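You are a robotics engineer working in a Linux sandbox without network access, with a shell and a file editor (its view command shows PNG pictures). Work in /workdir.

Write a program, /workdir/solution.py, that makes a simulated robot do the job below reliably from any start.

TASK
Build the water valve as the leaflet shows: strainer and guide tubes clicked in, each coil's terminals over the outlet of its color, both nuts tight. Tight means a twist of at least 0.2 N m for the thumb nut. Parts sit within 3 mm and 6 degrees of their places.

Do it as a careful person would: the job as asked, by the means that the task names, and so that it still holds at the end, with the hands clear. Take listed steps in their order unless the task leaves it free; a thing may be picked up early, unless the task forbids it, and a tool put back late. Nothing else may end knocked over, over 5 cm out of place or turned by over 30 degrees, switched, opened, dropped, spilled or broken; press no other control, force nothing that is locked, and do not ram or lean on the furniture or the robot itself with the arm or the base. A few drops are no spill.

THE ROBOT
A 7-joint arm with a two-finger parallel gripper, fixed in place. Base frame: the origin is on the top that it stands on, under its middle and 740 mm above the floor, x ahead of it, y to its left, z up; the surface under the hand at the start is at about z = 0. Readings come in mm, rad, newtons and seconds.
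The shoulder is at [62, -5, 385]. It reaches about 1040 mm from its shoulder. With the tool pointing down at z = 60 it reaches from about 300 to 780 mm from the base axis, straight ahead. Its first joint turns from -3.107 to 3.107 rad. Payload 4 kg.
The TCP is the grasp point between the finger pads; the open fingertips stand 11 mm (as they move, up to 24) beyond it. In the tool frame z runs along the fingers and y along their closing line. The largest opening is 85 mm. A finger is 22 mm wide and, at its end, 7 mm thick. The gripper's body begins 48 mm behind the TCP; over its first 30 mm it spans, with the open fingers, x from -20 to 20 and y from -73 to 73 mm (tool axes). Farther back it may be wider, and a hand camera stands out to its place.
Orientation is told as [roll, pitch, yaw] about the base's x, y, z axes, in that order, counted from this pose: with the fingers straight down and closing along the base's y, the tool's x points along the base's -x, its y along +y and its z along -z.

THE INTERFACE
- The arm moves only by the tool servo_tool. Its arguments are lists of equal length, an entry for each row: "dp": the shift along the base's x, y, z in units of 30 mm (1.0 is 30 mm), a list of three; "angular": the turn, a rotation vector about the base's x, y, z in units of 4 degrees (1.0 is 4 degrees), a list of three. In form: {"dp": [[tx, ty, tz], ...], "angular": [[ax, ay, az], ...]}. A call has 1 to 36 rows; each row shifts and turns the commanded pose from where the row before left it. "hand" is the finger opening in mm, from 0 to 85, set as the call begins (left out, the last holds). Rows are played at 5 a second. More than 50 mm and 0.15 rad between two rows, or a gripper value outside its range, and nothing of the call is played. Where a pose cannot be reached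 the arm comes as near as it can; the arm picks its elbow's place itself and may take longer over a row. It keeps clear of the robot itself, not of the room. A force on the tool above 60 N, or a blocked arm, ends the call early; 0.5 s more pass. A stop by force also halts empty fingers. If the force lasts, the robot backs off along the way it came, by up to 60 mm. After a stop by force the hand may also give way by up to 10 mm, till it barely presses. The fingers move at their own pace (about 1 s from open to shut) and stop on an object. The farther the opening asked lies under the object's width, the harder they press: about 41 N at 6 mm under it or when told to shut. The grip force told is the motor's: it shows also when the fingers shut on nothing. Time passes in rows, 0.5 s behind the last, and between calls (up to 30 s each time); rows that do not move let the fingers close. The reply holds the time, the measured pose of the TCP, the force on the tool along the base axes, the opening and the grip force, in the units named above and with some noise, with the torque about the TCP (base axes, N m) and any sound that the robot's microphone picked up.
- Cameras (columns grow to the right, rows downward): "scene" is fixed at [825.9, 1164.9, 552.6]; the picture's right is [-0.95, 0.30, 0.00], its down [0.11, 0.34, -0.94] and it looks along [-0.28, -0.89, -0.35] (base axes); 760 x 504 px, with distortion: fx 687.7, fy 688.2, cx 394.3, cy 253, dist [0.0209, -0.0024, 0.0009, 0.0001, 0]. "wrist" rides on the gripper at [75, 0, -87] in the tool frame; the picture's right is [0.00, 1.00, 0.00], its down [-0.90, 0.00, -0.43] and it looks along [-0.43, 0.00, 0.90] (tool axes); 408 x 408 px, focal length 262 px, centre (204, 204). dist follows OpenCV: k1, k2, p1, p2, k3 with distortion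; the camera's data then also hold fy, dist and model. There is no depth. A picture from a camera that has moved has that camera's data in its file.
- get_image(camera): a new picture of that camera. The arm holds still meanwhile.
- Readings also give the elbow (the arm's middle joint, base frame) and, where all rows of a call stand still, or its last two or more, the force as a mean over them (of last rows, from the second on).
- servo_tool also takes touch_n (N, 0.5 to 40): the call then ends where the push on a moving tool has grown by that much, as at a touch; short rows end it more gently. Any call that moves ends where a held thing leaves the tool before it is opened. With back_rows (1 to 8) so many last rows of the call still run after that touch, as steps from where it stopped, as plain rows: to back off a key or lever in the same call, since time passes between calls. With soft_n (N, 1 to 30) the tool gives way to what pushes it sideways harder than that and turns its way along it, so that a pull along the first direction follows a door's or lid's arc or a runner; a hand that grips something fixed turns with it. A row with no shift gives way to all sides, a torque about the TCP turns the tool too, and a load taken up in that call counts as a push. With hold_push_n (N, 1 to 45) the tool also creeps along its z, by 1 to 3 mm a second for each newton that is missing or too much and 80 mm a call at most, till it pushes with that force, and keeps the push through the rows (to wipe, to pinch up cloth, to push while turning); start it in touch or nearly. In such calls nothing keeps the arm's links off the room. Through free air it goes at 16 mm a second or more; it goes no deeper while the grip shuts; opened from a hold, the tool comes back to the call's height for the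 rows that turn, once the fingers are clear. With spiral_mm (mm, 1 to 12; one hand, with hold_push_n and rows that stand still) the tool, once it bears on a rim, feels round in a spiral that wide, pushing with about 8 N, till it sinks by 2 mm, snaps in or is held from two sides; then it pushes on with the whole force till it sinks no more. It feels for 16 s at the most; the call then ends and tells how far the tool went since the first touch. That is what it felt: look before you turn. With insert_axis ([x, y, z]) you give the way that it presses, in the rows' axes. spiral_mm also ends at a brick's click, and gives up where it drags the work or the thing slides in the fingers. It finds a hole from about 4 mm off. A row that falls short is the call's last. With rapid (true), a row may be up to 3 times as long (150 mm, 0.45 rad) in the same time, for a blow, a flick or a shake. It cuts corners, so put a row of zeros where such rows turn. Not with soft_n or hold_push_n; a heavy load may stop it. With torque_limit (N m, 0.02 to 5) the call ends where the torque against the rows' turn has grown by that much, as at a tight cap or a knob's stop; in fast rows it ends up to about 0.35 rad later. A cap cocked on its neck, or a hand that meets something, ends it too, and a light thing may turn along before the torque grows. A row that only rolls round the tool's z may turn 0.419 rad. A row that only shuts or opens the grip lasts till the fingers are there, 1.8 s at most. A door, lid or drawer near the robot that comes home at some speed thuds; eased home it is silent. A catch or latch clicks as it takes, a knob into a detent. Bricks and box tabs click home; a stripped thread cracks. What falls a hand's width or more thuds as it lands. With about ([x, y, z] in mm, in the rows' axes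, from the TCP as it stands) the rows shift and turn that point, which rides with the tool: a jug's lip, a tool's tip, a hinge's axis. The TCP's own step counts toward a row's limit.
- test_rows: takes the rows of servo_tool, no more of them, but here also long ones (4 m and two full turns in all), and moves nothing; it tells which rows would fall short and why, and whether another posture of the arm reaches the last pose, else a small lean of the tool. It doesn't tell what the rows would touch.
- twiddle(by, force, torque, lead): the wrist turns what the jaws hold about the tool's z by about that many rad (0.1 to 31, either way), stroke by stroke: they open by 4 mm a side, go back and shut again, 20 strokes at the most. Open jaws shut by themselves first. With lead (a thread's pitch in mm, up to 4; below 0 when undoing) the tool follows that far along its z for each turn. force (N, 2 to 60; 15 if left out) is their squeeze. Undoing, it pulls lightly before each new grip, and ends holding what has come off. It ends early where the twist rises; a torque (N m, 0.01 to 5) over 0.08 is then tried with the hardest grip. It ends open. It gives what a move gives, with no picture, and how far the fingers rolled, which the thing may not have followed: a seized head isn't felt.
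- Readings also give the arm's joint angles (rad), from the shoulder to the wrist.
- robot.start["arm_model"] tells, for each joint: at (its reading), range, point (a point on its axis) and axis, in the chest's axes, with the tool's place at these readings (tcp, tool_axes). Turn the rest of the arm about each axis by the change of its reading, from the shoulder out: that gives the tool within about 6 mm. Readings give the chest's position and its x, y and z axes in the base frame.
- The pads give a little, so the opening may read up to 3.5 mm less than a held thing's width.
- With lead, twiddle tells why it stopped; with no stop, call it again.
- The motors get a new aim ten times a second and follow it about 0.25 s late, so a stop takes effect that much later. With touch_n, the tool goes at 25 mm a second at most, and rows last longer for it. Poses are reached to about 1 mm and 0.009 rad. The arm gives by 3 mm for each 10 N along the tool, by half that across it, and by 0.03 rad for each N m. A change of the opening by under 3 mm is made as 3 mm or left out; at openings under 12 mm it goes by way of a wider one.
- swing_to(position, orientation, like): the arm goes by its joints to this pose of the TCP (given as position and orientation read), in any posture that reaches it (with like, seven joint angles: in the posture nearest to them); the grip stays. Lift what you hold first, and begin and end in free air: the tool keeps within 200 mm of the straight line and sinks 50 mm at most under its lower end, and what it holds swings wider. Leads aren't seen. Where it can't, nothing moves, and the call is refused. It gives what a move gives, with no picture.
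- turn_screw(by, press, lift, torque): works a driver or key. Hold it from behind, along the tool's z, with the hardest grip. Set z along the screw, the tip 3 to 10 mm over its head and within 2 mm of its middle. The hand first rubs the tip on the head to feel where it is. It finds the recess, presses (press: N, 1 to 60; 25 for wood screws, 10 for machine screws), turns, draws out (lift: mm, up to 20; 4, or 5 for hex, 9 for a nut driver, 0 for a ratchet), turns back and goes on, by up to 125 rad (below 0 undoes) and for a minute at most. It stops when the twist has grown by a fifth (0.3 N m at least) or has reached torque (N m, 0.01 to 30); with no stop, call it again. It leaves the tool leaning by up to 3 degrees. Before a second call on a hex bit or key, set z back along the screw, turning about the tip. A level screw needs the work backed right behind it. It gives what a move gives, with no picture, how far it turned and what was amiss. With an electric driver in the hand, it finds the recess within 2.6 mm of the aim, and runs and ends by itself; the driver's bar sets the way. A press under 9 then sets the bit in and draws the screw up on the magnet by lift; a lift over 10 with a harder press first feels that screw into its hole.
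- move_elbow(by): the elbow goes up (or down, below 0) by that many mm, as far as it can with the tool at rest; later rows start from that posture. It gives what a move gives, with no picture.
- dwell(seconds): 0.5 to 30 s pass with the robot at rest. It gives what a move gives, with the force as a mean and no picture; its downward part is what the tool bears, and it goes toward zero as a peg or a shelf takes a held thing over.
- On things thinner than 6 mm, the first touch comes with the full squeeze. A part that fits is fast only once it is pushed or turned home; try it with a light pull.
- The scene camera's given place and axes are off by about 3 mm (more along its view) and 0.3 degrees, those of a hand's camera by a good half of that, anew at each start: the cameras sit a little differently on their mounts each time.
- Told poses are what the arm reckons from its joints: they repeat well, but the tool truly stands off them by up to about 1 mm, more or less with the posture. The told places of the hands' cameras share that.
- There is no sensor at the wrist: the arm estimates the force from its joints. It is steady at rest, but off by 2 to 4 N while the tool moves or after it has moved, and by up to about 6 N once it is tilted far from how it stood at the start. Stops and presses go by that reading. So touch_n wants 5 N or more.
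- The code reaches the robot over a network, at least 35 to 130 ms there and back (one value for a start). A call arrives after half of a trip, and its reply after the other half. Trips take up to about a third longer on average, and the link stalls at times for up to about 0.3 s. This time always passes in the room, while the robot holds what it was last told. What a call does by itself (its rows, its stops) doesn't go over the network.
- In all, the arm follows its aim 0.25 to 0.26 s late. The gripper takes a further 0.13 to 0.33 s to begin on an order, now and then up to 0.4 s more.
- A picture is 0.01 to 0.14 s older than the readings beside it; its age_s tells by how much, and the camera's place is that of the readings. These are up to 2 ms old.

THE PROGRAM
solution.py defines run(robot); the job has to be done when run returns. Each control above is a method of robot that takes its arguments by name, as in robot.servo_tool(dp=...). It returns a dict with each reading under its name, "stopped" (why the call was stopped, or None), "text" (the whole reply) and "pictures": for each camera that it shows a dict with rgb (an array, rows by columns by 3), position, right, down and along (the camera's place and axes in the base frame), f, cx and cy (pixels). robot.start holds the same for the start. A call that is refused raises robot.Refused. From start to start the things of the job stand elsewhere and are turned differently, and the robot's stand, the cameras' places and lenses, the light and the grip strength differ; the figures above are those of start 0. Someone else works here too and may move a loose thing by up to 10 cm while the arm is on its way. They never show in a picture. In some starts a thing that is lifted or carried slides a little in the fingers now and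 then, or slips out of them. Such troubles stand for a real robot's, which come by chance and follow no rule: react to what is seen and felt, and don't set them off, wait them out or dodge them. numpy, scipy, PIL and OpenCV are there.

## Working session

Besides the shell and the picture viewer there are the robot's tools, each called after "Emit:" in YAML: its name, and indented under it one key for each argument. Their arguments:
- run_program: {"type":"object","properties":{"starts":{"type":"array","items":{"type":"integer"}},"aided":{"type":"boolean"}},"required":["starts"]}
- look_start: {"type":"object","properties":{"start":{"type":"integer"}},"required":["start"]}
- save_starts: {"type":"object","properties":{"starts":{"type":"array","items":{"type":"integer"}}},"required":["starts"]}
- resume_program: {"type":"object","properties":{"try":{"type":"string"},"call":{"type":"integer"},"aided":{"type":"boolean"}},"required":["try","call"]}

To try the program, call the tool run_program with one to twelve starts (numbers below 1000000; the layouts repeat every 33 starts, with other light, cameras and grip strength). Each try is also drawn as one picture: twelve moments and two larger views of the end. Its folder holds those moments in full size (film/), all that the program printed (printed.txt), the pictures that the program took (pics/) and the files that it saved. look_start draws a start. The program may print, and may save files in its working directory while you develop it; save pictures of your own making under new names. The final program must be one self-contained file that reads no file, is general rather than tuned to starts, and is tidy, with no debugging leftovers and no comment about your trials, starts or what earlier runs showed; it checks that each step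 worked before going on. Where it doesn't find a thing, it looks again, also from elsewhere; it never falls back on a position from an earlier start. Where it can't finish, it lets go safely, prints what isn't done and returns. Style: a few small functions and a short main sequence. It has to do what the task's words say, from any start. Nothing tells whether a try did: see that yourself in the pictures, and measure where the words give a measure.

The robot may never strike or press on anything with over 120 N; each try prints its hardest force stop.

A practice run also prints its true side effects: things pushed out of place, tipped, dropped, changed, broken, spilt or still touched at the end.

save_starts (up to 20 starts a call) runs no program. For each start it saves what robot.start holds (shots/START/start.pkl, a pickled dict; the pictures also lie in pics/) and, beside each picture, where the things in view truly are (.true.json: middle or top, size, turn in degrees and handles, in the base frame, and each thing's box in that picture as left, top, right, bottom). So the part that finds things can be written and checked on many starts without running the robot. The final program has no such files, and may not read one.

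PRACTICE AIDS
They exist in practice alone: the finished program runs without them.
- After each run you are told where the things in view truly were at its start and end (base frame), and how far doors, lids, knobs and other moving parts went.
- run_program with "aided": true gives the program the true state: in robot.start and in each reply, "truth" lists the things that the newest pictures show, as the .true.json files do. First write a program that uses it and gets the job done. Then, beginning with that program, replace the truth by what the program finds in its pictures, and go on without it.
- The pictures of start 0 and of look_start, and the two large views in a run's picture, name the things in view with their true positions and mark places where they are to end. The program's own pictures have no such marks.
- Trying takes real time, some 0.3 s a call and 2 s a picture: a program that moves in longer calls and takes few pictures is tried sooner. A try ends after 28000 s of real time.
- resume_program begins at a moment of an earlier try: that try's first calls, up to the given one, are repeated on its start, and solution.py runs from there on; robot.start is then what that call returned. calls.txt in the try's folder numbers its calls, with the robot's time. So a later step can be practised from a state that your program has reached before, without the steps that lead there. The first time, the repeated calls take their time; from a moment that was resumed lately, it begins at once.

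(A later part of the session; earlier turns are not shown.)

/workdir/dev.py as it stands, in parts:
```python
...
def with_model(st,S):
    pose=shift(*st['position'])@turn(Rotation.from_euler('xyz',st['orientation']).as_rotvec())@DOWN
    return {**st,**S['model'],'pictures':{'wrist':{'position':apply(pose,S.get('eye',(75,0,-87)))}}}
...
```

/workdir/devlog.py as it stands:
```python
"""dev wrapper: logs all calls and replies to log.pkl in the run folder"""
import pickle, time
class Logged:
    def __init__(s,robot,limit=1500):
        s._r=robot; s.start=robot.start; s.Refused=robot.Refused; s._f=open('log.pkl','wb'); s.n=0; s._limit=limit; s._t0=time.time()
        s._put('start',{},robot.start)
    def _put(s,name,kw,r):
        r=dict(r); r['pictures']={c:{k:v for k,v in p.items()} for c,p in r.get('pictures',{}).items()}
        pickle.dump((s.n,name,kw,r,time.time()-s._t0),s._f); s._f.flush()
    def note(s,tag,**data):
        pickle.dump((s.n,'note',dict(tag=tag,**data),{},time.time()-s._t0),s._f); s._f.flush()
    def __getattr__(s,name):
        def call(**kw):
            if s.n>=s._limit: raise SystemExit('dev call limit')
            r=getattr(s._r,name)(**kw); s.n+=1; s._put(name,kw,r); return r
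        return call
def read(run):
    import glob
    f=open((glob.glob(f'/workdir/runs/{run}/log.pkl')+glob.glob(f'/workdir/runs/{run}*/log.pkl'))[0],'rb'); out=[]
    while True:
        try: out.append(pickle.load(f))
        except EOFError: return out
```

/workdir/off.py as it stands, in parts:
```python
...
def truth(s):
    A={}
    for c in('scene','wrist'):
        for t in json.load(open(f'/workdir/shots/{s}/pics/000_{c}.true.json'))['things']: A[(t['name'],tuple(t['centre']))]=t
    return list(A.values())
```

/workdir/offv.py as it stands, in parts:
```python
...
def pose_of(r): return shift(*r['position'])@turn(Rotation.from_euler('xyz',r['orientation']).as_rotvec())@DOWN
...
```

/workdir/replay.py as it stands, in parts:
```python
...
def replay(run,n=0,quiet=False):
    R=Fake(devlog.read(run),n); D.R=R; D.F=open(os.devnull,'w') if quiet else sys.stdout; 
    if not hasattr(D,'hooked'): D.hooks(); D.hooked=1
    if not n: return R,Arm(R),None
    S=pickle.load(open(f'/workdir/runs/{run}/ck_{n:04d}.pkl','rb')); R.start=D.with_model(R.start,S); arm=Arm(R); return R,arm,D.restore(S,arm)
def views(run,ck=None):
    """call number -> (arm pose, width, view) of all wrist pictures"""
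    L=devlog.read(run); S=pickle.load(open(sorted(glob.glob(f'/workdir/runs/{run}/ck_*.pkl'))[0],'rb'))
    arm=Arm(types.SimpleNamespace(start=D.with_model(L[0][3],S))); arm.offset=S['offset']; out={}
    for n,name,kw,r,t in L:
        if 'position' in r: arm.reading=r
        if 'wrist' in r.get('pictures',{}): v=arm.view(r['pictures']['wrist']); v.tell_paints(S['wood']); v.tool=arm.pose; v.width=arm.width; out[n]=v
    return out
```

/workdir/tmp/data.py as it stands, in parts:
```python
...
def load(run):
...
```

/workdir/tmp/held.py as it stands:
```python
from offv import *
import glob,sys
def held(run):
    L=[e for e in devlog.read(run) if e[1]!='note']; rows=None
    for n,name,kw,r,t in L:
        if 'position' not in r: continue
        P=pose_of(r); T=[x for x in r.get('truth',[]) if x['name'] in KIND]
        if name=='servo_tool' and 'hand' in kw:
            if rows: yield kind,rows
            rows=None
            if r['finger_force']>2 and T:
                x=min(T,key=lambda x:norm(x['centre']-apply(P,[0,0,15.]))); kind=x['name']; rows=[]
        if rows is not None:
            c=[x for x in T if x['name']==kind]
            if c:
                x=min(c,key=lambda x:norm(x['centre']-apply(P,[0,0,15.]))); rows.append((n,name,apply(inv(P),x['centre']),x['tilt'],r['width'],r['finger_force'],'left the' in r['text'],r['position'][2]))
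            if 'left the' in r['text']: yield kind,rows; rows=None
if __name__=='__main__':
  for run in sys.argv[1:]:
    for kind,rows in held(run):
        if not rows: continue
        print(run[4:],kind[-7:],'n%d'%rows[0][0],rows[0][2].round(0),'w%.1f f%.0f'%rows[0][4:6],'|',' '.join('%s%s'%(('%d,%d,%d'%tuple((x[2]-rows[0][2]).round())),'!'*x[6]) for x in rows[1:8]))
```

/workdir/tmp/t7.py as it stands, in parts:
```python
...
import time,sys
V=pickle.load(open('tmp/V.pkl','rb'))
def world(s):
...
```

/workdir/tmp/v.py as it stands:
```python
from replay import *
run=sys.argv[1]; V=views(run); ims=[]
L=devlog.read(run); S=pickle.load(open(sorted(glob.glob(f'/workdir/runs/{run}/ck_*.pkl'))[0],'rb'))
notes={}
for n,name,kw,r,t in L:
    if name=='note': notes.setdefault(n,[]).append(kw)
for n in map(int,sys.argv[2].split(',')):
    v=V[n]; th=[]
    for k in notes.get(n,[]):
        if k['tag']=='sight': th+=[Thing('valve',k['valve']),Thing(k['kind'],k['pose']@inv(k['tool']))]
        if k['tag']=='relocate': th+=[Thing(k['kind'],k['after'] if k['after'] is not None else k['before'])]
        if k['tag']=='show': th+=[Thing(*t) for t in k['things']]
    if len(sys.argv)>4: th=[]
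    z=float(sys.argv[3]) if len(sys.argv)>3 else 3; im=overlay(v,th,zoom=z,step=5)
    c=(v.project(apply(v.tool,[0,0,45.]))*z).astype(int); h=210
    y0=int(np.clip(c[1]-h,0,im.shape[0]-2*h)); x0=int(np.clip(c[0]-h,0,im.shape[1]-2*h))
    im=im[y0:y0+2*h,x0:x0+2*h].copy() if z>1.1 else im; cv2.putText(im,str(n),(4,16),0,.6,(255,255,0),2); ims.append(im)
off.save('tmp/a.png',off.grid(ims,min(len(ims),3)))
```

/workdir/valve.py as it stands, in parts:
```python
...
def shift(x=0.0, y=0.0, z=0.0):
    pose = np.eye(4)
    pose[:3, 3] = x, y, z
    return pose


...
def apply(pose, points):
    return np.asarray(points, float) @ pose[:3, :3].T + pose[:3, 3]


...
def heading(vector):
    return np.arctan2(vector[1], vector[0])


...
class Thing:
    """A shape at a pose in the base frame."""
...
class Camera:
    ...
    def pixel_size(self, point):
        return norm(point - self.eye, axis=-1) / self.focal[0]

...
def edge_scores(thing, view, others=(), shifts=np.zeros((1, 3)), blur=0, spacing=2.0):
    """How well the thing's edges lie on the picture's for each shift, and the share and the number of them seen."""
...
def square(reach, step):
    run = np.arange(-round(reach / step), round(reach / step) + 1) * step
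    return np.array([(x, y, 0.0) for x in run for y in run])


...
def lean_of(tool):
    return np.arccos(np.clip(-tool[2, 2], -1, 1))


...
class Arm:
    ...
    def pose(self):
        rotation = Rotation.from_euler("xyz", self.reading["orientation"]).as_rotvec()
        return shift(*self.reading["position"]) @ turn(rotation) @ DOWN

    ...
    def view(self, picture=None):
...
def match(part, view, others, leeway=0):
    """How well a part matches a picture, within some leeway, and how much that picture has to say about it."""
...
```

```bash
cd /workdir; cat runs/017_start9/dev.txt | cut -c1-200 | tail -75 | awk 'NR<22 || NR>62'; echo; cat runs/017_start26/dev.txt | grep -v 'stroke [0-9]*/[0-9]* M.*F' | cut -c1-180 | grep -v '^ \|^Trace' | tail -50
```

```text
[9 26s] offset [-1.2 -1.7 -1.8] [ 0.4 -0.2 -0. ]
[55 153s] found ['holder[534. 201.   8.] t0 e0.60', 'yoke[  55. -255.    7.] t0 e0.40', 'brown coil[219. 137.  14.] t0 e0.60', 'tube[449. 221.  13.] t103 e0.60', 'blue coil[ 326. -132.   14.] t0 e0.49
[56 154s] === STEP yoke (0, 0, 77)
[56 154s] plan yoke[  55. -255.    7.] t0 fit 1s lean 0/0 w29/47 tcp[ 0.  0. 28.]
[59 160s] relocate yoke[  55. -255.    7.] t0 -> [ 0.3  0.8 -0.1] [0. 0. 0.] score 0.70
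[62 165s] took yoke w 30.0 f 40.9 off [ 0.6 -0.5 -0.6]
[66 175s] sight yoke moved(tool axes) [ 0.1  1.1 -0.8] [-0.2  0.2  0.1] w 30.0 score 0.67
[66 175s] valve [-0.1 -0.4 -0.3]   F [-0.6, 1.0, 0.3] w 30.0 40.3
[68 178s] lowered [0.4 0.3 0.1] [-0.1  0.  -0. ] F [0.1, -0.8, 5.1] w 30.0 40.6
[71 180s] relocate yoke[315.  38.  84.] t0 -> [0.  0.7 0.1] [0. 0. 0.] score 0.63
[72 182s] === STEP nut (-84.0, 0, 79.5)
[72 182s] plan nut[429. -63.   9.] t0 fit 1s lean 0/0 w24/42 tcp[ 0.  0. 28.]
[75 185s] relocate nut[429. -63.   9.] t0 -> [ 1.3 -1.3  0. ] [0. 0. 0.] score 0.67
[78 190s] took nut w 24.4 f 32.2 off [-0.1  0.  -0.3]
[82 194s] sight nut moved(tool axes) [ 0.   0.4 -0. ] [ 0.  -0.2 -0. ] w 24.1 score 0.70
[82 194s] valve [ 0.4 -0.4  0.4]   F [0.5, 0.8, -0.2] w 24.1 31.9
[84 197s]     servo_tool {'touch_n': 7} -> stopped in row 1: the force on the tool changed by as much as was asked
[84 197s] lowered [-0.   0.5  5.5] [-0.1  0.2 -0.1] F [0.6, -1.0, 1.8] w 24.1 31.7
[85 261s]     twiddle {'by': 31, 'force': 20, 'torque': 0.35, 'lead': 1} -> fingers rolled: 16.581 / strokes: 6
[86 333s]     twiddle {'by': 31, 'force': 20, 'torque': 0.35, 'lead': 1} -> fingers rolled: 15.533 / strokes: 6
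[87 372s]     twiddle {'by': 31, 'force': 20, 'torque': 0.35, 'lead': 1} -> fingers rolled: 5.149 / strokes: 4 / stopped: the twist at the wrist rose to the torque asked for
    M.do_step(arm,bench,step)
    ~~~~~~~~~^^^^^^^^^^^^^^^^
  File "/workdir/valve.py", line 1455, in do_step
    return step.kind == "nut" and tighten(arm, bench, bench.built[-1])
                                  ~~~~~~~^^^^^^^^^^^^^^^^^^^^^^^^^^^^^
  File "/workdir/valve.py", line 1401, in tighten
    raise Trouble("the nut does not get tight")
valve.Trouble: the nut does not get tight

[9 25s] offset [-0.3  0.7 -0.4] [ 0.2 -0.1 -0.1]
[35 116s] found ['holder[568. 237.   8.] t0 e0.48', 'yoke[ 113. -267.    7.] t0 e0.24', 'blue coil[310. 251.  14.] t0 e0.60', 'tube[374. 216.  13.] t103 e0.60', 'green coil[ 258. -
[36 117s] === STEP yoke (0, 0, 77)
[36 117s] plan yoke[ 113. -267.    7.] t0 fit 1s lean 0/0 w29/47 tcp[ 0.  0. 28.]
[39 123s] relocate yoke[ 113. -267.    7.] t0 -> [ 0.   0.3 -0.1] [ 0.  0. -0.] score 0.67
[42 128s] took yoke w 30.0 f 25.0 off [-0.3  0.3 -0.1]
[46 137s] sight yoke moved(tool axes) [-0.  -0.8  1.3] [ 0.   1.3 -0.1] w 30.0 score 0.48
[46 137s] valve [-0.3 -0.1  0.2]   F [0.1, -0.8, 0.2] w 30.0 25.3
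[48 140s]     servo_tool {'touch_n': 7} -> stopped in row 1: the force on the tool changed by as much as was asked
[48 140s] lowered [-0.  -0.1 16.2] [ 0.1 -0.1 -0. ] F [0.9, -2.4, -1.7] w 30.0 24.9
[49 147s]     servo_tool {'hold_push_n': 10, 'insert_axis': [0, 0, -1], 'spiral_mm': 2.5} -> the tool went since the first touch: [-1.4, -1.1, -0.5] / stopped in row 6: it sank and
[49 147s] spiral [-1.6 -1.1 -2.8] [ 0.4 -1.2  0.4] F [0.7, -1.4, 1.9] w 30.0 25.5
[52 149s] relocate yoke[349.  75.  84.] t0 -> [-1.1 -0.3  0. ] [-0. -0. -0.] score 0.63
[53 151s] === STEP nut (-84.0, 0, 79.5)
[53 151s] plan nut[209.  80.   9.] t0 fit 1s lean 15/15 w24/42 tcp[ 3.  3. 31.]
[56 154s] relocate nut[209.  80.   9.] t0 -> [ 0.5 -0.4  0. ] [0. 0. 0.] score 0.62
[59 160s] took nut w 23.6 f 20.3 off [-0.5  0.5  0.2]
[60 162s]     servo_tool {} -> stopped in row 4: the held thing left the tool
[60 162s] PRINT the nut slipped out of the fingers
[61 162s] plan nut[208. 119.   9.] t0 fit 1s lean 10/10 w24/42 tcp[ 2.  2. 30.]
[64 165s] relocate nut[208. 119.   9.] t0 -> [ 0.5  2.5 -0. ] [0. 0. 0.] score 0.55
[67 170s] took nut w 24.8 f 25.8 off [-0.1  0.5  0.4]
[71 175s] sight nut moved(tool axes) [-1.5  0.   2. ] [-0.   0.1 -0. ] w 24.8 score 0.32
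[71 175s] valve [-0.1  0.3  0.7]   F [-0.4, -0.2, 1.3] w 24.8 24.7
[73 178s]     servo_tool {'touch_n': 7} -> stopped in row 1: the force on the tool changed by as much as was asked
[73 178s] lowered [-0.2  0.1 14.3] [ 0.3 -0.   0.2] F [0.2, -2.7, 0.5] w 24.8 24.8
[74 184s]     servo_tool {'hold_push_n': 10, 'insert_axis': [0, 0, -1], 'spiral_mm': 2.5} -> the tool went since the first touch: [3.6, -0.1, -18.8] / stopped in row 6: it sank and
[74 184s] spiral [ 3.3  0.2 -4.5] [0.4 0.5 0.2] F [-0.2, -3.3, 2.8] w 24.0 22.0
[77 187s] relocate nut[409. 135.  89.] t0 -> [ 4.1  2.9 -0. ] [0. 0. 0.] score 0.55
[81 255s]     twiddle {'by': 31, 'force': 20, 'torque': 0.35, 'lead': 1} -> fingers rolled: 16.406 / strokes: 6
[82 314s]     twiddle {'by': 31, 'force': 20, 'torque': 0.35, 'lead': 1} -> fingers rolled: 12.566 / strokes: 5
[83 386s]     twiddle {'by': 31, 'force': 20, 'torque': 0.35, 'lead': 1} -> fingers rolled: 15.708 / strokes: 6
[84 458s]     twiddle {'by': 31, 'force': 20, 'torque': 0.35, 'lead': 1} -> fingers rolled: 15.708 / strokes: 6
[85 530s]     twiddle {'by': 31, 'force': 20, 'torque': 0.35, 'lead': 1} -> fingers rolled: 15.708 / strokes: 6
[86 602s]     twiddle {'by': 31, 'force': 20, 'torque': 0.35, 'lead': 1} -> fingers rolled: 15.708 / strokes: 6
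[87 674s]     twiddle {'by': 31, 'force': 20, 'torque': 0.35, 'lead': 1} -> fingers rolled: 15.708 / strokes: 6
[88 746s]     twiddle {'by': 31, 'force': 20, 'torque': 0.35, 'lead': 1} -> fingers rolled: 15.708 / strokes: 6
[90 747s] relocate nut[409. 135.  89.] t0 -> [-3.2  1.2 -0. ] [0. 0. 0.] score 0.59
valve.Trouble: the nut does not get tight
```

```bash
cd /workdir; cat runs/017_start9/dev.txt | cut -c1-170 | grep -v '^  \|^Trace' | tail -n +20 | awk 'NR<20 || NR>34'; PYTHONPATH=$PYTHONPATH:tmp python tmp/v.py 017_start26 71,77,90 3; PYTHONPATH=$PYTHONPATH:tmp python tmp/held.py 017_start26 | tail -8 | cut -c1-200
```

```text
[86 333s]     twiddle {'by': 31, 'force': 20, 'torque': 0.35, 'lead': 1} -> fingers rolled: 15.533 / strokes: 6
[87 372s]     twiddle {'by': 31, 'force': 20, 'torque': 0.35, 'lead': 1} -> fingers rolled: 5.149 / strokes: 4 / stopped: the twist at the wrist rose to the torque asked 
[89 373s] relocate nut[374.  98.  89.] t0 -> [-0.2  0.3  0. ] [0. 0. 0.] score 0.71
[90 374s] === STEP nut (84.0, 0, 79.5)
[90 374s] plan nut[ 151. -100.    9.] t0 fit 1s lean 25/25 w24/42 tcp[ 6.  0. 31.]
[93 382s] relocate nut[ 151. -100.    9.] t0 -> [ 0.   0.2 -0. ] [0. 0. 0.] score 0.73
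[96 386s] took nut w 24.4 f 36.0 off [-0.3  0.3 -0.4]
[100 391s] sight nut moved(tool axes) [-0.4  0.  -0. ] [-0. -6.  0.] w 24.4 score 0.49
[100 391s] valve [-0.2  0.   0. ]   F [-0.7, 1.5, -1.3] w 24.4 37.1
[102 393s]     servo_tool {'touch_n': 7} -> stopped in row 1: the force on the tool changed by as much as was asked
[102 393s] lowered [-0.2  0.4 16.9] [-0.1  0.  -0.1] F [0.8, 0.2, -4.0] w 24.4 36.4
[103 401s]     servo_tool {'hold_push_n': 10, 'insert_axis': [0, 0, -1], 'spiral_mm': 2.5} -> the tool went since the first touch: [0.1, 0.1, -0.3] / stopped in row 6: it
[103 401s] spiral [0.3 0.8 5.2] [-0.8 -0.1 -1.3] F [0.6, 0.0, -0.8] w 24.1 34.7
[106 403s] relocate nut[255. -21.  88.] t0 -> None
[111 424s] stroke 23/24 M[0.11, 0.02, -0.05] [ 0.1  1.5 -0.6] [ 0.5 -0.1  0.2] F [-2.1, 1.6, 4.7] w 24.1 32.0
[115 438s] stroke 23/24 M[0.06, 0.06, 0.03] [ 0.1  1.7 -1.5] [ 0.1 -0.1 -0.1] F [1.8, 2.9, 3.2] w 24.1 32.6
[119 452s] stroke 23/24 M[0.27, -0.06, 0.01] [-0.3  3.4 -1.2] [0.7 0.2 0.4] F [-1.0, 4.6, -0.1] w 24.4 32.1
[123 465s] stroke 23/24 M[0.0, 0.03, 0.11] [-0.6  4.3 -0.2] [0.9 0.7 0.4] F [-4.6, 5.8, 5.6] w 24.8 32.5
[127 480s] stroke 23/24 M[-0.01, -0.08, 0.06] [-0.5  3.9 -2.1] [0.6 0.9 0.6] F [-7.0, 7.7, 0.0] w 24.8 36.1
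[187 689s] stroke 23/24 M[0.22, -0.07, 0.01] [-0.   3.9 -0.4] [0.9 1.6 0.7] F [-14.3, 7.4, 3.7] w 24.1 34.5
[191 703s] stroke 23/24 M[0.39, -0.01, -0.08] [-0.9  6.3 -1.8] [0.3 2.3 0.5] F [-19.4, 7.3, 0.0] w 24.1 25.3
[195 718s] stroke 23/24 M[0.19, 0.23, 0.11] [ 0.3  3.4 -0.1] [0.6 2.5 0.8] F [-17.6, 6.8, 8.0] w 24.1 31.0
[199 732s] stroke 23/24 M[-0.09, 0.21, 0.05] [-0.1  4.7 -2.1] [0.3 2.6 0.2] F [-21.8, 8.1, 0.9] w 24.4 25.9
[203 748s] stroke 23/24 M[0.25, 0.25, 0.03] [-0.   4.7  0.1] [0.1 3.2 0.4] F [-23.8, 2.8, 7.7] w 24.4 32.0
[207 764s] stroke 23/24 M[0.14, 0.16, 0.09] [ 0.5  3.6 -1.8] [-0.2  2.9  0.7] F [-26.4, 3.1, 4.4] w 24.4 32.4
[211 772s] relocate nut[255. -21.  88.] t0 -> [-1.6 -4.1  0.1] [0. 0. 0.] score 0.66
valve.Trouble: the nut does not get tight
start26 il yoke n42 [ 1.  0. 21.] w30.0 f25 | 0,0,1 0,0,1 0,-1,0 -1,-1,0 -1,0,0 0,-1,-1
start26 umb nut n59 [ 1. -1. 22.] w23.6 f20 | 47,-29,85!
start26 umb nut n67 [-4.  0. 21.] w24.8 f26 | 0,0,1 -1,-1,2 -1,0,0 -1,0,1 -1,0,1 0,-1,-1
```

View /workdir/tmp/a.png

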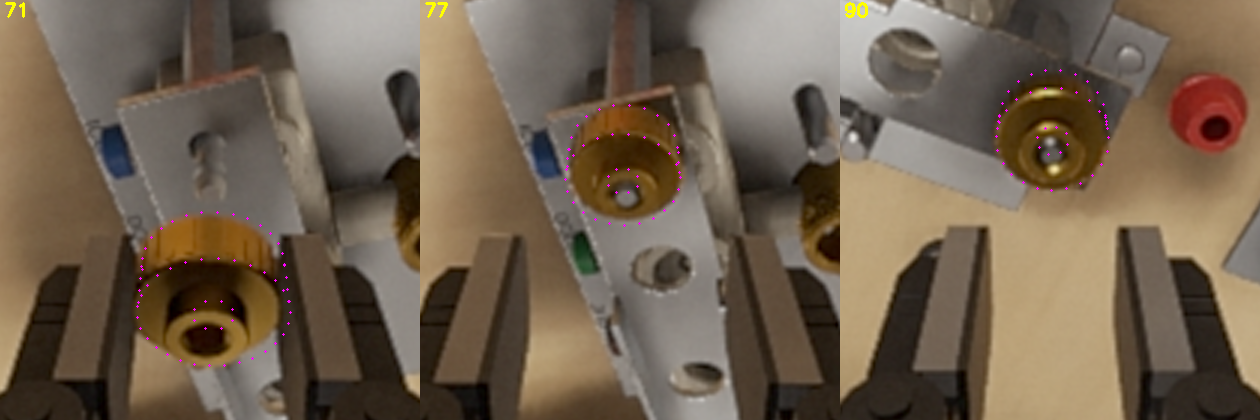

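```bash
cd /workdir; cat > tmp/n9.py <<'E'
from offv import *
L=[e for e in devlog.read('017_start9') if e[1]!='note' and 'position' in e[3]]
np.set_printoptions(precision=2)
for n,name,kw,r,t in L:
    if 107<=n<=118 or 200<=n<=210:
        P=pose_of(r); print(n,name[:5],len(kw.get('dp',[])),kw.get('hand',''),np.round(r['position'],1),'lean%.1f'%np.degrees(lean_of(P)),r['ft_force'],r['width'],np.round(r['joint angles'],2),(r['stopped'] or '')[:30], 'reach' in r['text'])
print(L[0][3]['arm_model']['range'])
E
PYTHONPATH=$PYTHONPATH:tmp python tmp/n9.py; ls runs/017_start9 runs/017_start9/film
```

```text
107 swing 0  [268.    8.9 163.5] lean30.2 [-0.2, 0.3, -2.2] 32.7 [0.65 0.59 0.2  2.31 0.34 0.7  0.38]  False
108 servo 1 36.0 [268.4   8.8 154.3] lean29.7 [-0.7, 0.4, -0.2] 36.0 [0.65 0.61 0.2  2.32 0.35 0.66 0.37]  False
109 servo 2  [257.3 -14.  110.4] lean30.3 [-0.7, 1.1, -1.1] 36.0 [0.64 0.76 0.25 2.38 0.41 0.45 0.32]  False
110 servo 1 18.2 [257.8 -13.9 110.6] lean30.2 [-1.2, 1.4, -1.2] 24.1 [0.64 0.76 0.25 2.38 0.41 0.45 0.32]  False
111 servo 23  [257.5 -27.2 109.9] lean30.4 [-2.1, 1.6, 4.7] 24.1 [-0.48  0.76  0.2   2.35 -0.76  0.65  0.15]  False
112 servo 1 36.2 [257.6 -27.3 109.9] lean30.3 [0.7, -0.9, -0.8] 36.0 [-0.48  0.76  0.2   2.35 -0.76  0.65  0.15]  False
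113 servo 24  [258.6 -14.9 109.4] lean29.8 [-0.4, 0.3, -1.4] 36.0 [0.62 0.76 0.24 2.39 0.44 0.44 0.3 ]  False
114 servo 1 18.2 [258.1 -14.4 109.5] lean29.8 [-3.5, 5.0, -1.1] 24.1 [0.62 0.76 0.23 2.39 0.44 0.44 0.3 ]  False
115 servo 23  [257.5 -27.  109. ] lean30.1 [1.8, 2.9, 3.2] 24.1 [-0.48  0.76  0.18  2.35 -0.75  0.64  0.14]  False
116 servo 1 36.2 [257.5 -27.  108.9] lean30.1 [1.1, -1.1, 1.2] 36.0 [-0.49  0.76  0.18  2.35 -0.75  0.64  0.14]  False
117 servo 24  [258.2 -16.3 109.8] lean29.5 [0.2, 0.9, -2.1] 36.0 [0.61 0.75 0.23 2.4  0.46 0.43 0.28]  False
118 servo 1 18.2 [257.1 -16.1 110. ] lean29.6 [-0.7, 2.5, -0.7] 24.4 [0.61 0.75 0.22 2.4  0.46 0.43 0.28]  False
200 servo 1 36.2 [257.2 -24.  108.4] lean31.2 [-0.1, 1.4, -1.2] 36.0 [-0.45  0.77  0.19  2.32 -0.7   0.67  0.05]  False
201 servo 24  [263.4 -21.6 109.7] lean28.9 [-14.4, 6.1, -2.8] 38.0 [0.51 0.74 0.18 2.37 0.46 0.47 0.33]  False
202 servo 1 18.2 [257.1 -18.8 110.9] lean29.0 [-28.9, 19.3, -0.1] 24.1 [0.51 0.74 0.17 2.38 0.46 0.47 0.34]  False
203 servo 23  [257.4 -24.  110.6] lean31.3 [-23.8, 2.8, 7.7] 24.4 [-0.43  0.77  0.21  2.32 -0.69  0.69  0.03]  False
204 servo 1 36.2 [257.2 -23.9 110.6] lean31.3 [0.1, -0.4, -0.4] 36.0 [-0.43  0.77  0.2   2.32 -0.69  0.68  0.03]  False
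205 servo 24  [264.  -20.6 108. ] lean28.9 [-16.3, 9.0, -1.7] 38.3 [0.51 0.75 0.18 2.37 0.46 0.47 0.34]  False
206 servo 1 18.2 [257.6 -17.6 109.1] lean29.4 [-30.6, 20.5, -0.1] 24.4 [0.52 0.75 0.17 2.37 0.45 0.48 0.34]  False
207 servo 23  [257.9 -25.1 108.7] lean30.9 [-26.4, 3.1, 4.4] 24.4 [-0.43  0.77  0.21  2.32 -0.7   0.68  0.04]  False
208 servo 1 36.2 [257.7 -25.1 108.8] lean30.7 [0.6, -0.1, -0.7] 36.0 [-0.43  0.77  0.2   2.32 -0.7   0.67  0.04]  False
209 servo 24  [264.5 -20.2 109.1] lean29.0 [-18.2, 11.7, -2.5] 38.3 [0.51 0.75 0.18 2.36 0.46 0.47 0.33]  False
210 servo 2  [284.5  -0.  153.2] lean28.4 [-1.4, 0.5, -2.4] 36.0 [0.51 0.61 0.12 2.28 0.4  0.68 0.38]  False
[[-3.05433, 3.05433], [-2.19911, 2.19911], [-3.05433, 3.05433], [0.03491, 2.53073], [-3.05433, 3.05433], [-2.04204, 2.04204], [-3.05433, 3.05433]]
runs/017_start9:
calls.txt
ck_0056.pkl
ck_0072.pkl
ck_0090.pkl
dev.txt
film
film.png
log.pkl
pics
printed.txt
solution.py

runs/017_start9/film:
00_0s.png
01_25s.png
02_70s.png
03_95s.png
04_127s.png
05_152s.png
06_193s.png
07_372s.png
08_465s.png
09_549s.png
10_682s.png
11_772s.png
```

```bash
cd /workdir
grep -h "sight" runs/017_start*/dev.txt | awk '{k=$4; if($5=="coil")k="coil"; print k}' | sort | uniq -c; grep -H "sight plunger" runs/017_start*/dev.txt | sed 's/runs.017_start//; s/.dev.txt//; s/sight plunger moved(tool axes)//' | cut -c1-100; grep -v '^ \|^Trace' runs/017_start30/dev.txt | cut -c1-150 | sed -n 9,40p
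```

```text
     15 coil
     25 diaphragm
     10 nut
     31 plunger
      9 strainer
     31 tube
      6 yoke
0:[118 237s]  [-0.8 -0.1 -0. ] [ 0.   0.1 -0. ] w 10.1 score 0.39
0:[135 257s]  [-0.4 -0.1 -0. ] [-0. -0. -0.] w 10.1 score 0.26
15:[133 270s]  [-1.6 -0.  -0.1] [-0.   0.4 -0. ] w 10.0 score 0.42
15:[159 314s]  [ 0.2  0.1 -0. ] [-0.  -0.1 -0. ] w 10.0 score 0.67
15:[174 340s]  [ 0.3  0.  -0. ] [-0.  0.  0.] w 10.0 score 0.33
15:[191 364s]  [-0.1  0.2 -0. ] [ 0.  -0.1 -0. ] w 9.5 score 0.29
15:[222 428s]  [ 0.6  0.1 -0. ] [-0.  -0.1 -0. ] w 10.0 score 0.69
15:[237 456s]  [-0.9 -0.2 -0. ] [0.  0.1 0. ] w 10.0 score 0.32
19:[129 238s]  [-0.8  0.  -0. ] [-0.   0.3  0. ] w 9.9 score 0.45
19:[145 259s]  [-0.7  0.2  0. ] [ 0.  -0.1  0. ] w 9.9 score 0.36
19:[163 292s]  [2.6 0.1 0. ] [-0.  0.  0.] w 9.9 score 0.53
19:[251 473s]  [-1.  -0.1 -0. ] [-0. -0. -0.] w 9.9 score 0.30
19:[266 492s]  [ 8.3  0.2 -0. ] [-0.   0.1  0. ] w 9.9 score 0.39
19:[270 496s]  [-9.1 -0.1 -0. ] [ 0. -0. -0.] w 9.9 score 0.35
19:[283 511s]  [-0.7 -0.1  0. ] [ 0. -0. -0.] w 9.9 score 0.29
24:[110 197s]  [ 7.9  0.1 -0. ] [-0.1  0.1 -0. ] w 10.1 score 0.34
24:[113 200s]  [-8.2 -0.1 -0.1] [-0.  -0.1 -0. ] w 10.1 score 0.48
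24:[186 335s]  [1.2 0.1 0.1] [-0.  -0.3  0. ] w 9.7 score 0.32
24:[203 356s]  [-0.3  0.4  0.1] [-0.  -0.4 -0. ] w 10.1 score 0.44
24:[221 390s]  [-0.4  0.1 -0.1] [ 0.  -0.5 -0. ] w 9.7 score 0.57
24:[236 418s]  [ 8.2 -0.2  0. ] [ 0.1 -0.2 -0. ] w 9.7 score 0.26
3:[109 229s]  [-0.6 -0.2  0. ] [-0.  -0.2  0. ] w 10.0 score 0.50
3:[126 252s]  [-0.1  0.  -0. ] [-0.1  0.2 -0. ] w 10.0 score 0.38
3:[143 273s]  [-0.4 -0.   0. ] [0.  0.1 0. ] w 10.0 score 0.40
7:[121 222s]  [ 7.6 -0.  -0. ] [ 0.1 -0.1  0. ] w 9.9 score 0.28
7:[181 313s]  [ 8.5  0.2 -0. ] [-0.1 -0.1 -0. ] w 9.9 score 0.25
7:[199 339s]  [8.5 0.  0. ] [-0.1 -0.   0. ] w 9.9 score 0.25
7:[216 361s]  [-0.5 -0.1 -0. ] [-0.  -0.1  0. ] w 9.9 score 0.53
7:[231 387s]  [0.2 0.3 0. ] [ 0. -0.  0.] w 9.6 score 0.52
7:[247 416s]  [-0.7 -0.1 -0.1] [ 0.  -0.3  0. ] w 9.9 score 0.58
7:[261 440s]  [0.2 0.1 0. ] [ 0.  -0.1 -0. ] w 9.9 score 0.52
[38 126s] lowered [0.8 0.3 2.9] [0.2 0.1 0.1] F [-1.6, -1.2, 7.7] w 16.7 31.1
[39 128s]     servo_tool {'hold_push_n': 45, 'insert_axis': [0, 0, -1]} -> heard: snap
[42 131s] pressed [ 0.6 -0.  -0.5] [ 0.2  0.1 -0.1] F [0.0, -1.4, 6.9] w 16.3 30.5
[45 134s] relocate strainer[564. 143.  35.] t0 -> [0.7 0.2 0. ] [0. 0. 0.] score 0.79
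[46 135s] === STEP diaphragm (-46.0, 0, 30.3)
[46 135s] plan diaphragm[389. 185.   8.] t0 fit 1s lean 0/0 w16/34 tcp[ 0.  0. 32.]
[50 140s] relocate diaphragm[389. 185.   8.] t0 -> [-0.3  0.  -0.1] [0. 0. 0.] score 0.89
[53 145s] took diaphragm w 11.0 f 6.0 off [ 0.6 -0.   0.3]
[57 151s] sight diaphragm moved(tool axes) [-1.9  0.1 -0. ] [-0.   0.3  0. ] w 11.0 score 0.39
[57 151s] valve [-0.3 -0.5  0. ]   F [-0.3, 0.0, 1.8] w 11.0 6.2
[57 151s] PRINT the diaphragm has slid too far in the fingers
[61 156s] sight diaphragm moved(tool axes) [-1.7 -0.2  4.1] [-0.  -0.3 -0. ] w 11.0 score 0.53
[64 159s] plan diaphragm[661. 248.   8.] t0 fit 1s lean 0/0 w16/34 tcp[ 0.  0. 32.]
[68 166s] relocate diaphragm[661. 248.   8.] t0 -> [-0.6 -0.6 -0. ] [0. 0. 0.] score 0.87
[71 170s] took diaphragm w 10.6 f 5.1 off [-0.8 -0.6  0.4]
[75 177s] sight diaphragm moved(tool axes) [-0.7  0.3  0. ] [0.  0.2 0. ] w 10.6 score 0.17
[75 177s] valve [-0.4 -0.   0.6]   F [-0.3, 0.8, 2.5] w 10.6 4.7
[77 179s] lowered [-0.1 -0.4 -0.7] [-0.1  0.2 -0.2] F [0.8, 0.3, 2.7] w 10.6 4.9
[80 181s] relocate diaphragm[559. 213.  38.] t0 -> [0.2 0.2 0. ] [0. 0. 0.] score 0.83
[81 183s] === STEP diaphragm (0.0, 0, 30.3)
[81 183s] plan diaphragm[420. 287.   8.] t0 fit 1s lean 0/0 w16/34 tcp[ 0.  0. 32.]
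[85 187s] relocate diaphragm[420. 287.   8.] t0 -> [ 0.   2.7 -0. ] [0. 0. 0.] score 0.91
[88 192s] took diaphragm w 11.0 f 5.6 off [-0.4 -0.1 -0.3]
[90 195s]     swing_to {} -> stopped: the held thing left the tool
[90 195s] PRINT the diaphragm slipped out of the fingers
[121 242s] plan diaphragm[729. 431.   8.] t0 fit 1s lean 15/15 w16/34 tcp[-3. -5. 34.]
[124 246s] relocate diaphragm[729. 431.   8.] t0 -> [ 0.8 -0.1  0. ] [0. 0. 0.] score 0.81
[127 252s] took diaphragm w 10.6 f 7.0 off [ 0.1 -1.1 -0.2]
[131 261s] sight diaphragm moved(tool axes) [-1.7 -0.2 -0.1] [ 0.   0.1 -0. ] w 10.6 score 0.19
[131 261s] valve [-0.2 -0.4  0.6]   F [0.7, -0.2, -0.3] w 10.6 6.4
[133 263s] lowered [0.2 2.7 1.2] [ 0.  -0.3  0.2] F [-0.5, 3.7, 3.8] w 10.6 6.7
[136 266s] relocate diaphragm[527. 180.  38.] t0 -> [0.6 0.8 0. ] [0. 0. 0.] score 0.65
```

```bash
cd /workdir; export PYTHONPATH=$PYTHONPATH:tmp; python tmp/v.py 017_start7 121,181,216 4; cp tmp/a.png tmp/a1.png; python tmp/v.py 017_start30 57,131,136 4; python -c "
import cv2,numpy as np
cv2.imwrite('tmp/a.png',np.vstack([cv2.imread('tmp/a1.png'),cv2.imread('tmp/a.png')]))"
```

```text
(no output)
```

View /workdir/tmp/a.png

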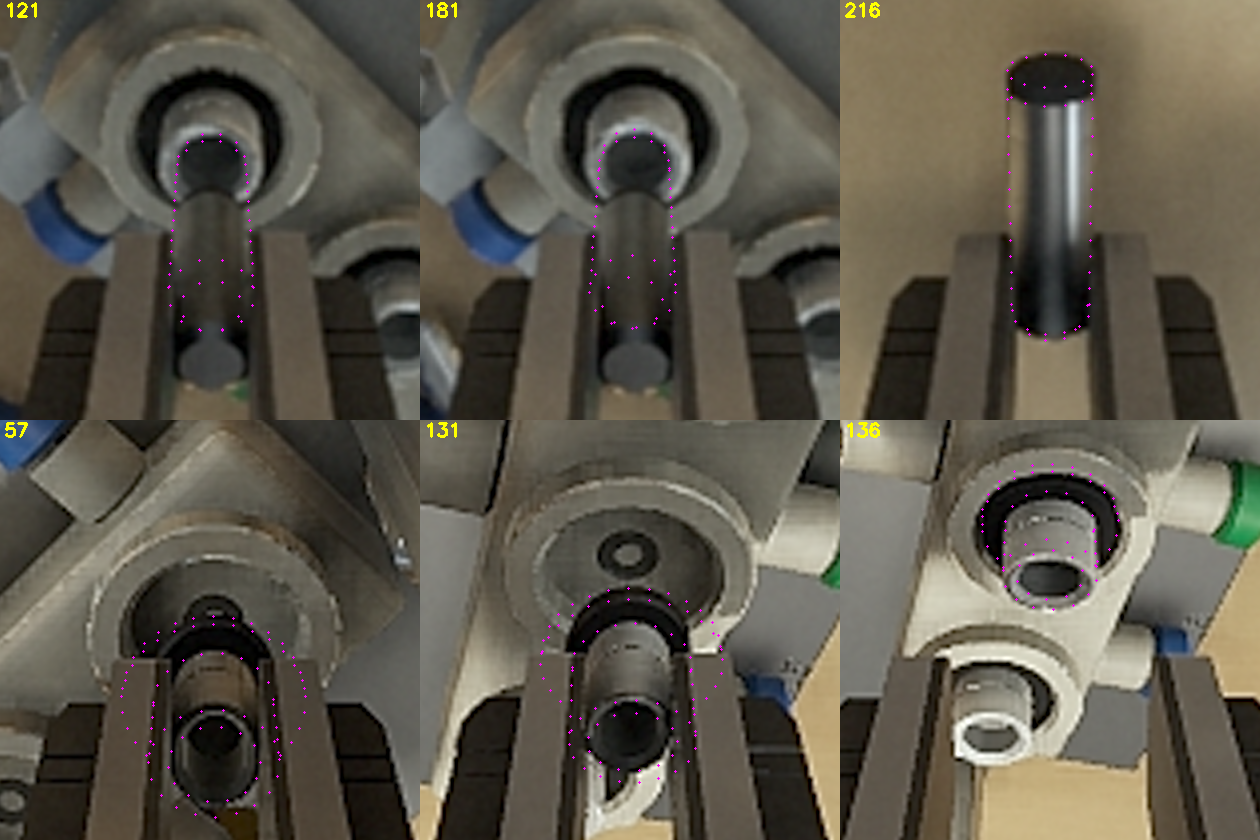

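```bash
cd /workdir; export PYTHONPATH=$PYTHONPATH:tmp; grep -h refused runs/017_start{2,24}/dev.txt | cut -c1-300 | sort | uniq -c | head -4; grep -h -i "refus" runs/017_start{2,24}/calls.txt | cut -c1-420 | awk 'NR<=2'; tail -2 runs/017_start2/calls.txt | cut -c1-300; cat > tmp/p12.py <<'E'
from replay import *
import glob
for run in ('017_start12',):
    n=int(sorted(glob.glob(f'runs/{run}/ck_*'))[-1][-8:-4]); R,arm,b=replay(run,n,True)
    print([(t.kind,apply(inv(b.valve.pose),t.middle).round(1),round(t.evidence,2),round(np.degrees(t.tilt))) for t in b.loose if norm(t.middle-b.valve.middle)<170]); print(b.valve.pose[:3,3],np.degrees(heading(b.valve.pose[:,0])))
import json
for s in range(33):
    T=json.load(open(glob.glob(f'shots/{s}/pics/*scene.true.json')[0])); T=T if isinstance(T,list) else T.get('things',T)
    V=pickle.load(open('tmp/V.pkl','rb'))[s]; V=getattr(V,'pose',V)
    for t in T:
        if 'middle' in t and not any(w in t['name'] for w in ('body','valve','leaflet')):
            p=apply(inv(V),t['middle'])
            if abs(p[0])<125 and -70<p[1]<90: print(s,t['name'][:9],p.round(),end='; ')
E
python tmp/p12.py
```

```text
      1     raise Trouble(f"{control} was refused: {refusal}") from refusal
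     10 [341 609s] PRINT swing_to was refused: it found no way there; nothing moved
      1 valve.Trouble: swing_to was refused: it found no way there; nothing moved
17 88.5 s servo_tool
18 88.5 s get_image
[('tube', array([  3.4, 108.7,  12.7]), 0.6, 103), ('plunger', array([-75.8, -12.6,  20. ]), 0.6, 0), ('plunger', array([-22.3, -25.5,   7.8]), np.float64(0.04), 90), ('plunger', array([-84.1, -42.4,   7.8]), np.float64(0.03), 90), ('plunger', array([ 24.7, -25.4,   7.8]), np.float64(0.02), 90)]
[294.87 249.52   0.  ] -89.8539697028203
```

```bash
cd /workdir; export PYTHONPATH=$PYTHONPATH:tmp; cat > tmp/pl.py <<'E'
from replay import *
import glob
rows=[]
for s in (0,3,7,15,19,24):
    run=f'017_start{s}'; L=devlog.read(run); V=views(run)
    S=pickle.load(open(sorted(glob.glob(f'runs/{run}/ck_*.pkl'))[0],'rb')); valve=Thing('valve',S['valve'])
    for n,name,kw,r,t in L:
        if n in V and name=='get_image' and 'truth' in r:
            v=V[n]; tr=[(t['name'],apply(inv(valve.pose),t['middle'])) for t in r['truth'] if 'middle' in t]
            at=lambda key,p:any(key in k and norm(q-p)<3 for k,q in tr)
            for x in SEATS.values():
                p=Thing('plunger',valve.pose@shift(x,0,37)); d=Thing('diaphragm',valve.pose@shift(x,0,30.3))
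                if at('diaphragm',(x,0,38)) and not at('tube',(x,0,58)) and v.pixel_size(p.middle)<1 and v.width>17:
                    o=[valve,d]; sc,w=match(p,v,o,leeway=1.5); e,share,c=edge_scores(p,v,o,square(1.5,.5)); dd=match(d,v,[valve],1.5)[0]
                    if share>.6: rows.append((at('plunger',(x,0,54)),e.max(),sc,dd,s,n))
R=np.array(rows,float); np.set_printoptions(precision=2)
for k in (1,0):
    A=R[R[:,0]==k]; print(k,len(A),'edge',np.percentile(A[:,1],[0,5,25,50,75,95,100]),'match',np.percentile(A[:,2],[0,5,50,95,100]),'dia',np.percentile(A[:,3],[0,5,50,95,100]))
print([ (t['name'],t.get('middle')) for t in L[-1][3].get('truth',L[0][3]['truth'])][:3])
E
python tmp/pl.py
```

```text
bash:  5153 Killed                     python tmp/pl.py
```

```bash
cd /workdir; export PYTHONPATH=$PYTHONPATH:tmp; free -m | head -2; cat >> replay.py <<'E'
def each_view(run,want=None):
    """yields call number, view (with .tool, .width, .truth in base frame), one at a time"""
    L=devlog.read(run); S=pickle.load(open(sorted(glob.glob(f'/workdir/runs/{run}/ck_*.pkl'))[0],'rb'))
    arm=Arm(types.SimpleNamespace(start=D.with_model(L[0][3],S))); arm.offset=S['offset']; arm.wood=S['wood']
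    for n,name,kw,r,t in L:
        if 'position' in r: arm.reading=r
        if 'wrist' in r.get('pictures',{}) and (want is None or n in want):
            v=arm.view(r['pictures']['wrist']); v.tool=arm.pose; v.width=arm.width; v.truth=r.get('truth',[]); v.valve=Thing('valve',S['valve']); yield n,v
E
sed -i 's/V=views(run); ims=\[\]/V=dict(each_view(run,set(map(int,sys.argv[2].split(","))))); ims=[]/' tmp/v.py
cat > tmp/pl.py <<'E'
from replay import *
rows=[]
for s in (0,3,7,15,19,24):
    for n,v in each_view(f'017_start{s}'):
        valve=v.valve; tr=[(t['name'],apply(inv(valve.pose),t['middle'])) for t in v.truth if 'middle' in t]
        at=lambda key,p:any(key in k and norm(q-p)<3 for k,q in tr)
        for x in SEATS.values():
            p=Thing('plunger',valve.pose@shift(x,0,37)); d=Thing('diaphragm',valve.pose@shift(x,0,30.3))
            if at('diaphragm',(x,0,38)) and not at('tube',(x,0,58)) and v.pixel_size(p.middle)<1 and v.width>17:
                o=[valve,d]; sc,w=match(p,v,o,leeway=1.5); e,share,c=edge_scores(p,v,o,square(1.5,.5)); dd=match(d,v,[valve],1.5)[0]
                if share>.6: rows.append((at('plunger',(x,0,54)),e.max(),sc,dd,s,n))
R=np.array(rows,float); np.set_printoptions(precision=2)
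for k in (1,0):
    A=R[R[:,0]==k]; print(k,len(A),'edge',np.percentile(A[:,1],[0,5,25,50,75,95,100]),'match',np.percentile(A[:,2],[0,5,50,95,100]),'dia',np.percentile(A[:,3],[0,5,50,95,100]))
print(v.truth[:2])
E
python tmp/pl.py
```

```text
               total        used        free      shared  buff/cache   available
Mem:            3984         252        3834          13          44        3732Traceback (most recent call last):
  File "/workdir/tmp/pl.py", line 14, in <module>
    A=R[R[:,0]==k]; print(k,len(A),'edge',np.percentile(A[:,1],[0,5,25,50,75,95,100]),'match',np.percentile(A[:,2],[0,5,50,95,100]),'dia',np.percentile(A[:,3],[0,5,50,95,100]))
        ~^^^^^
IndexError: too many indices for array: array is 1-dimensional, but 2 were indexed
```

```bash
cd /workdir; export PYTHONPATH=$PYTHONPATH:tmp; python - <<'E'
from replay import *
L=devlog.read('017_start3')
e=[e for e in L if e[1]=='get_image'][-30]; print(e[3].keys()); T=e[3].get('truth'); print(type(T), str(T)[:700])
e=[e for e in L if e[1]=='servo_tool'][-30]; T=e[3].get('truth'); print(type(T), [t['name'] for t in T] if T else T)
E
```

```text
dict_keys(['stopped', 'text', 'taken', 'truth', 'pictures'])
<class 'list'> [{'name': 'diaphragm', 'centre': [348.0, -70.0, 38.0], 'size': [24.0, 24.0, 15.0], 'yaw': -107.0, 'tilt': 0, 'foot_top_z': [30.0, 45.0]}, {'name': 'valve plunger', 'centre': [282.0, -135.0, 54.0], 'size': [10.0, 10.0, 34.0], 'yaw': 161.0, 'tilt': 0, 'foot_top_z': [37.0, 71.0]}, {'name': 'blue coil', 'centre': [227.0, -26.0, 14.0], 'size': [30.0, 37.0, 28.0], 'yaw': -81.0, 'tilt': 0, 'foot_top_z': [0.0, 28.0]}, {'name': 'diaphragm', 'centre': [282.0, -135.0, 38.0], 'size': [24.0, 24.0, 15.0], 'yaw': -108.0, 'tilt': 0, 'foot_top_z': [30.0, 45.0]}, {'name': 'valve plunger', 'centre': [348.0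, -70.0, 54.0], 'size': [10.0, 10.0, 34.0], 'yaw': -174.0, 'tilt': 0, 'foot_top_z': [37.0, 71.0]}, {'name'
<class 'list'> ['diaphragm', 'valve plunger', 'blue coil', 'diaphragm', 'valve plunger', 'green coil', 'diaphragm', 'valve plunger', 'brown coil', 'coil yoke', 'guide tube', 'guide tube', 'guide tube', 'thumb nut', 'thumb nut', 'inlet strainer']
```

```bash
cd /workdir; export PYTHONPATH=$PYTHONPATH:tmp; sed -i "s/t\['middle'\])) for t in v.truth if 'middle' in t/t['centre'])) for t in v.truth if 'centre' in t/; s/^print(v.truth.*//" tmp/pl.py; python tmp/pl.py
```

```text
1 34 edge [-0.14  0.09  0.44  0.52  0.6   0.66  0.67] match [-0.05  0.13  0.52  0.65  0.68] dia [0.02 0.3  0.65 0.74 0.76]
0 59 edge [0.02 0.04 0.11 0.16 0.2  0.4  0.88] match [0.01 0.04 0.15 0.41 0.88] dia [0.42 0.64 0.87 0.91 0.94]
```

```bash
cd /workdir; export PYTHONPATH=$PYTHONPATH:tmp; cat > tmp/si.py <<'E'
from replay import *
import glob,collections
out=collections.defaultdict(list)
for s in (0,3,7,12,15,19,24,30):
    run=f'017_start{s}'; L=devlog.read(run); byn={e[0]:e for e in L if e[1]!='note'}
    for n,name,kw,r,t in L:
        if name=='servo_tool' and abs(kw.get('hand',0)-9.6)<.01: print('%d:%d w%.1f f%.1f>%.1f'%(s,n,r['width'],r['finger_force'],byn[n+1][3].get('finger_force',0)),end=' ')
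        if name=='note' and kw['tag']=='show':
            kind,pose=kw['things'][0]; T=byn[n][3]['truth']; m=Thing(kind,pose).middle; tool=pose_of([byn[k][3] for k in range(n,0,-1) if 'position' in byn[k][3]][0])
            c=min((np.array(t['centre']) for t in T if kind.split()[-1] in t['name']),key=lambda c:norm(c-m))
            out[kind.split()[-1]].append((m-c)@tool[:3,:3])
print()
for k,v in out.items():
    v=np.array(v); v=v[norm(v,axis=1)<6]; print(k,len(v),'mean',v.mean(0),'sd',v.std(0),'max',abs(v).max(0))
E
python tmp/si.py; grep -h "^\S* \S* lowered" runs/017_start*/dev.txt | wc -l; grep -B3 -h "not where it was" runs/017_start{7,19}/dev.txt | grep reloc | cut -c1-120
```

```text
0:55 w14.0 f1.1>0.2 0:64 w10.4 f4.5>4.8 0:81 w10.1 f5.3>5.1 0:98 w10.1 f7.2>7.3 3:55 w10.0 f5.3>5.7 3:72 w8.4 f14.4>14.3 3:89 w8.4 f12.5>12.1 7:68 w10.9 f4.8>4.3 7:85 w10.4 f5.0>4.2 7:101 w10.4 f4.9>5.1 12:54 w10.9 f4.9>5.3 12:71 w10.4 f6.5>5.8 12:88 w10.9 f5.9>5.3 15:68 w11.2 f5.2>5.5 15:85 w11.2 f5.3>5.0 15:102 w10.0 f0.0>0.0 15:111 w11.2 f5.4>4.6 19:77 w9.7 f9.8>9.1 19:93 w9.9 f9.3>9.4 19:109 w10.3 f5.9>5.9 24:57 w10.4 f5.2>5.9 24:74 w9.7 f8.4>8.2 24:90 w10.8 f5.2>4.2 30:53 w11.0 f6.0>5.8 30:71 w10.6 f5.1>5.4 30:88 w11.0 f5.6>0.1 30:127 w10.6 f7.0>6.0 
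strainer 9 mean [-0.17  0.1  -0.17] sd [0.59 0.49 0.47] max [1.39 0.91 1.17]
diaphragm 25 mean [-1.03 -0.07  0.34] sd [0.93 0.47 0.96] max [3.44 1.1  4.12]
plunger 25 mean [-0.79 -0.06  0.6 ] sd [0.88 0.37 1.13] max [2.61 1.11 3.58]
tube 31 mean [-0.46 -0.08  0.4 ] sd [1.52 0.41 1.32] max [4.81 0.89 3.15]
coil 15 mean [-0.9   1.04  0.35] sd [1.44 3.21 0.78] max [4.26 4.45 1.94]
yoke 3 mean [-0.4   0.01  0.3 ] sd [0.65 0.27 0.58] max [1.23 0.34 1.06]
nut 6 mean [ 0.49  0.01 -0.17] sd [0.24 0.53 0.31] max [1.01 0.78 0.58]
92
[154 273s] relocate plunger[612.  63.  17.] t0 -> None
[164 286s] relocate plunger[551. 196.  17.] t0 -> None
[51 138s] relocate strainer[361. 167.  14.] t0 -> None
[200 381s] relocate plunger[ 389. -310.    5.] t90 -> None
[219 420s] relocate plunger[ 155. -320.    5.] t90 -> None
```

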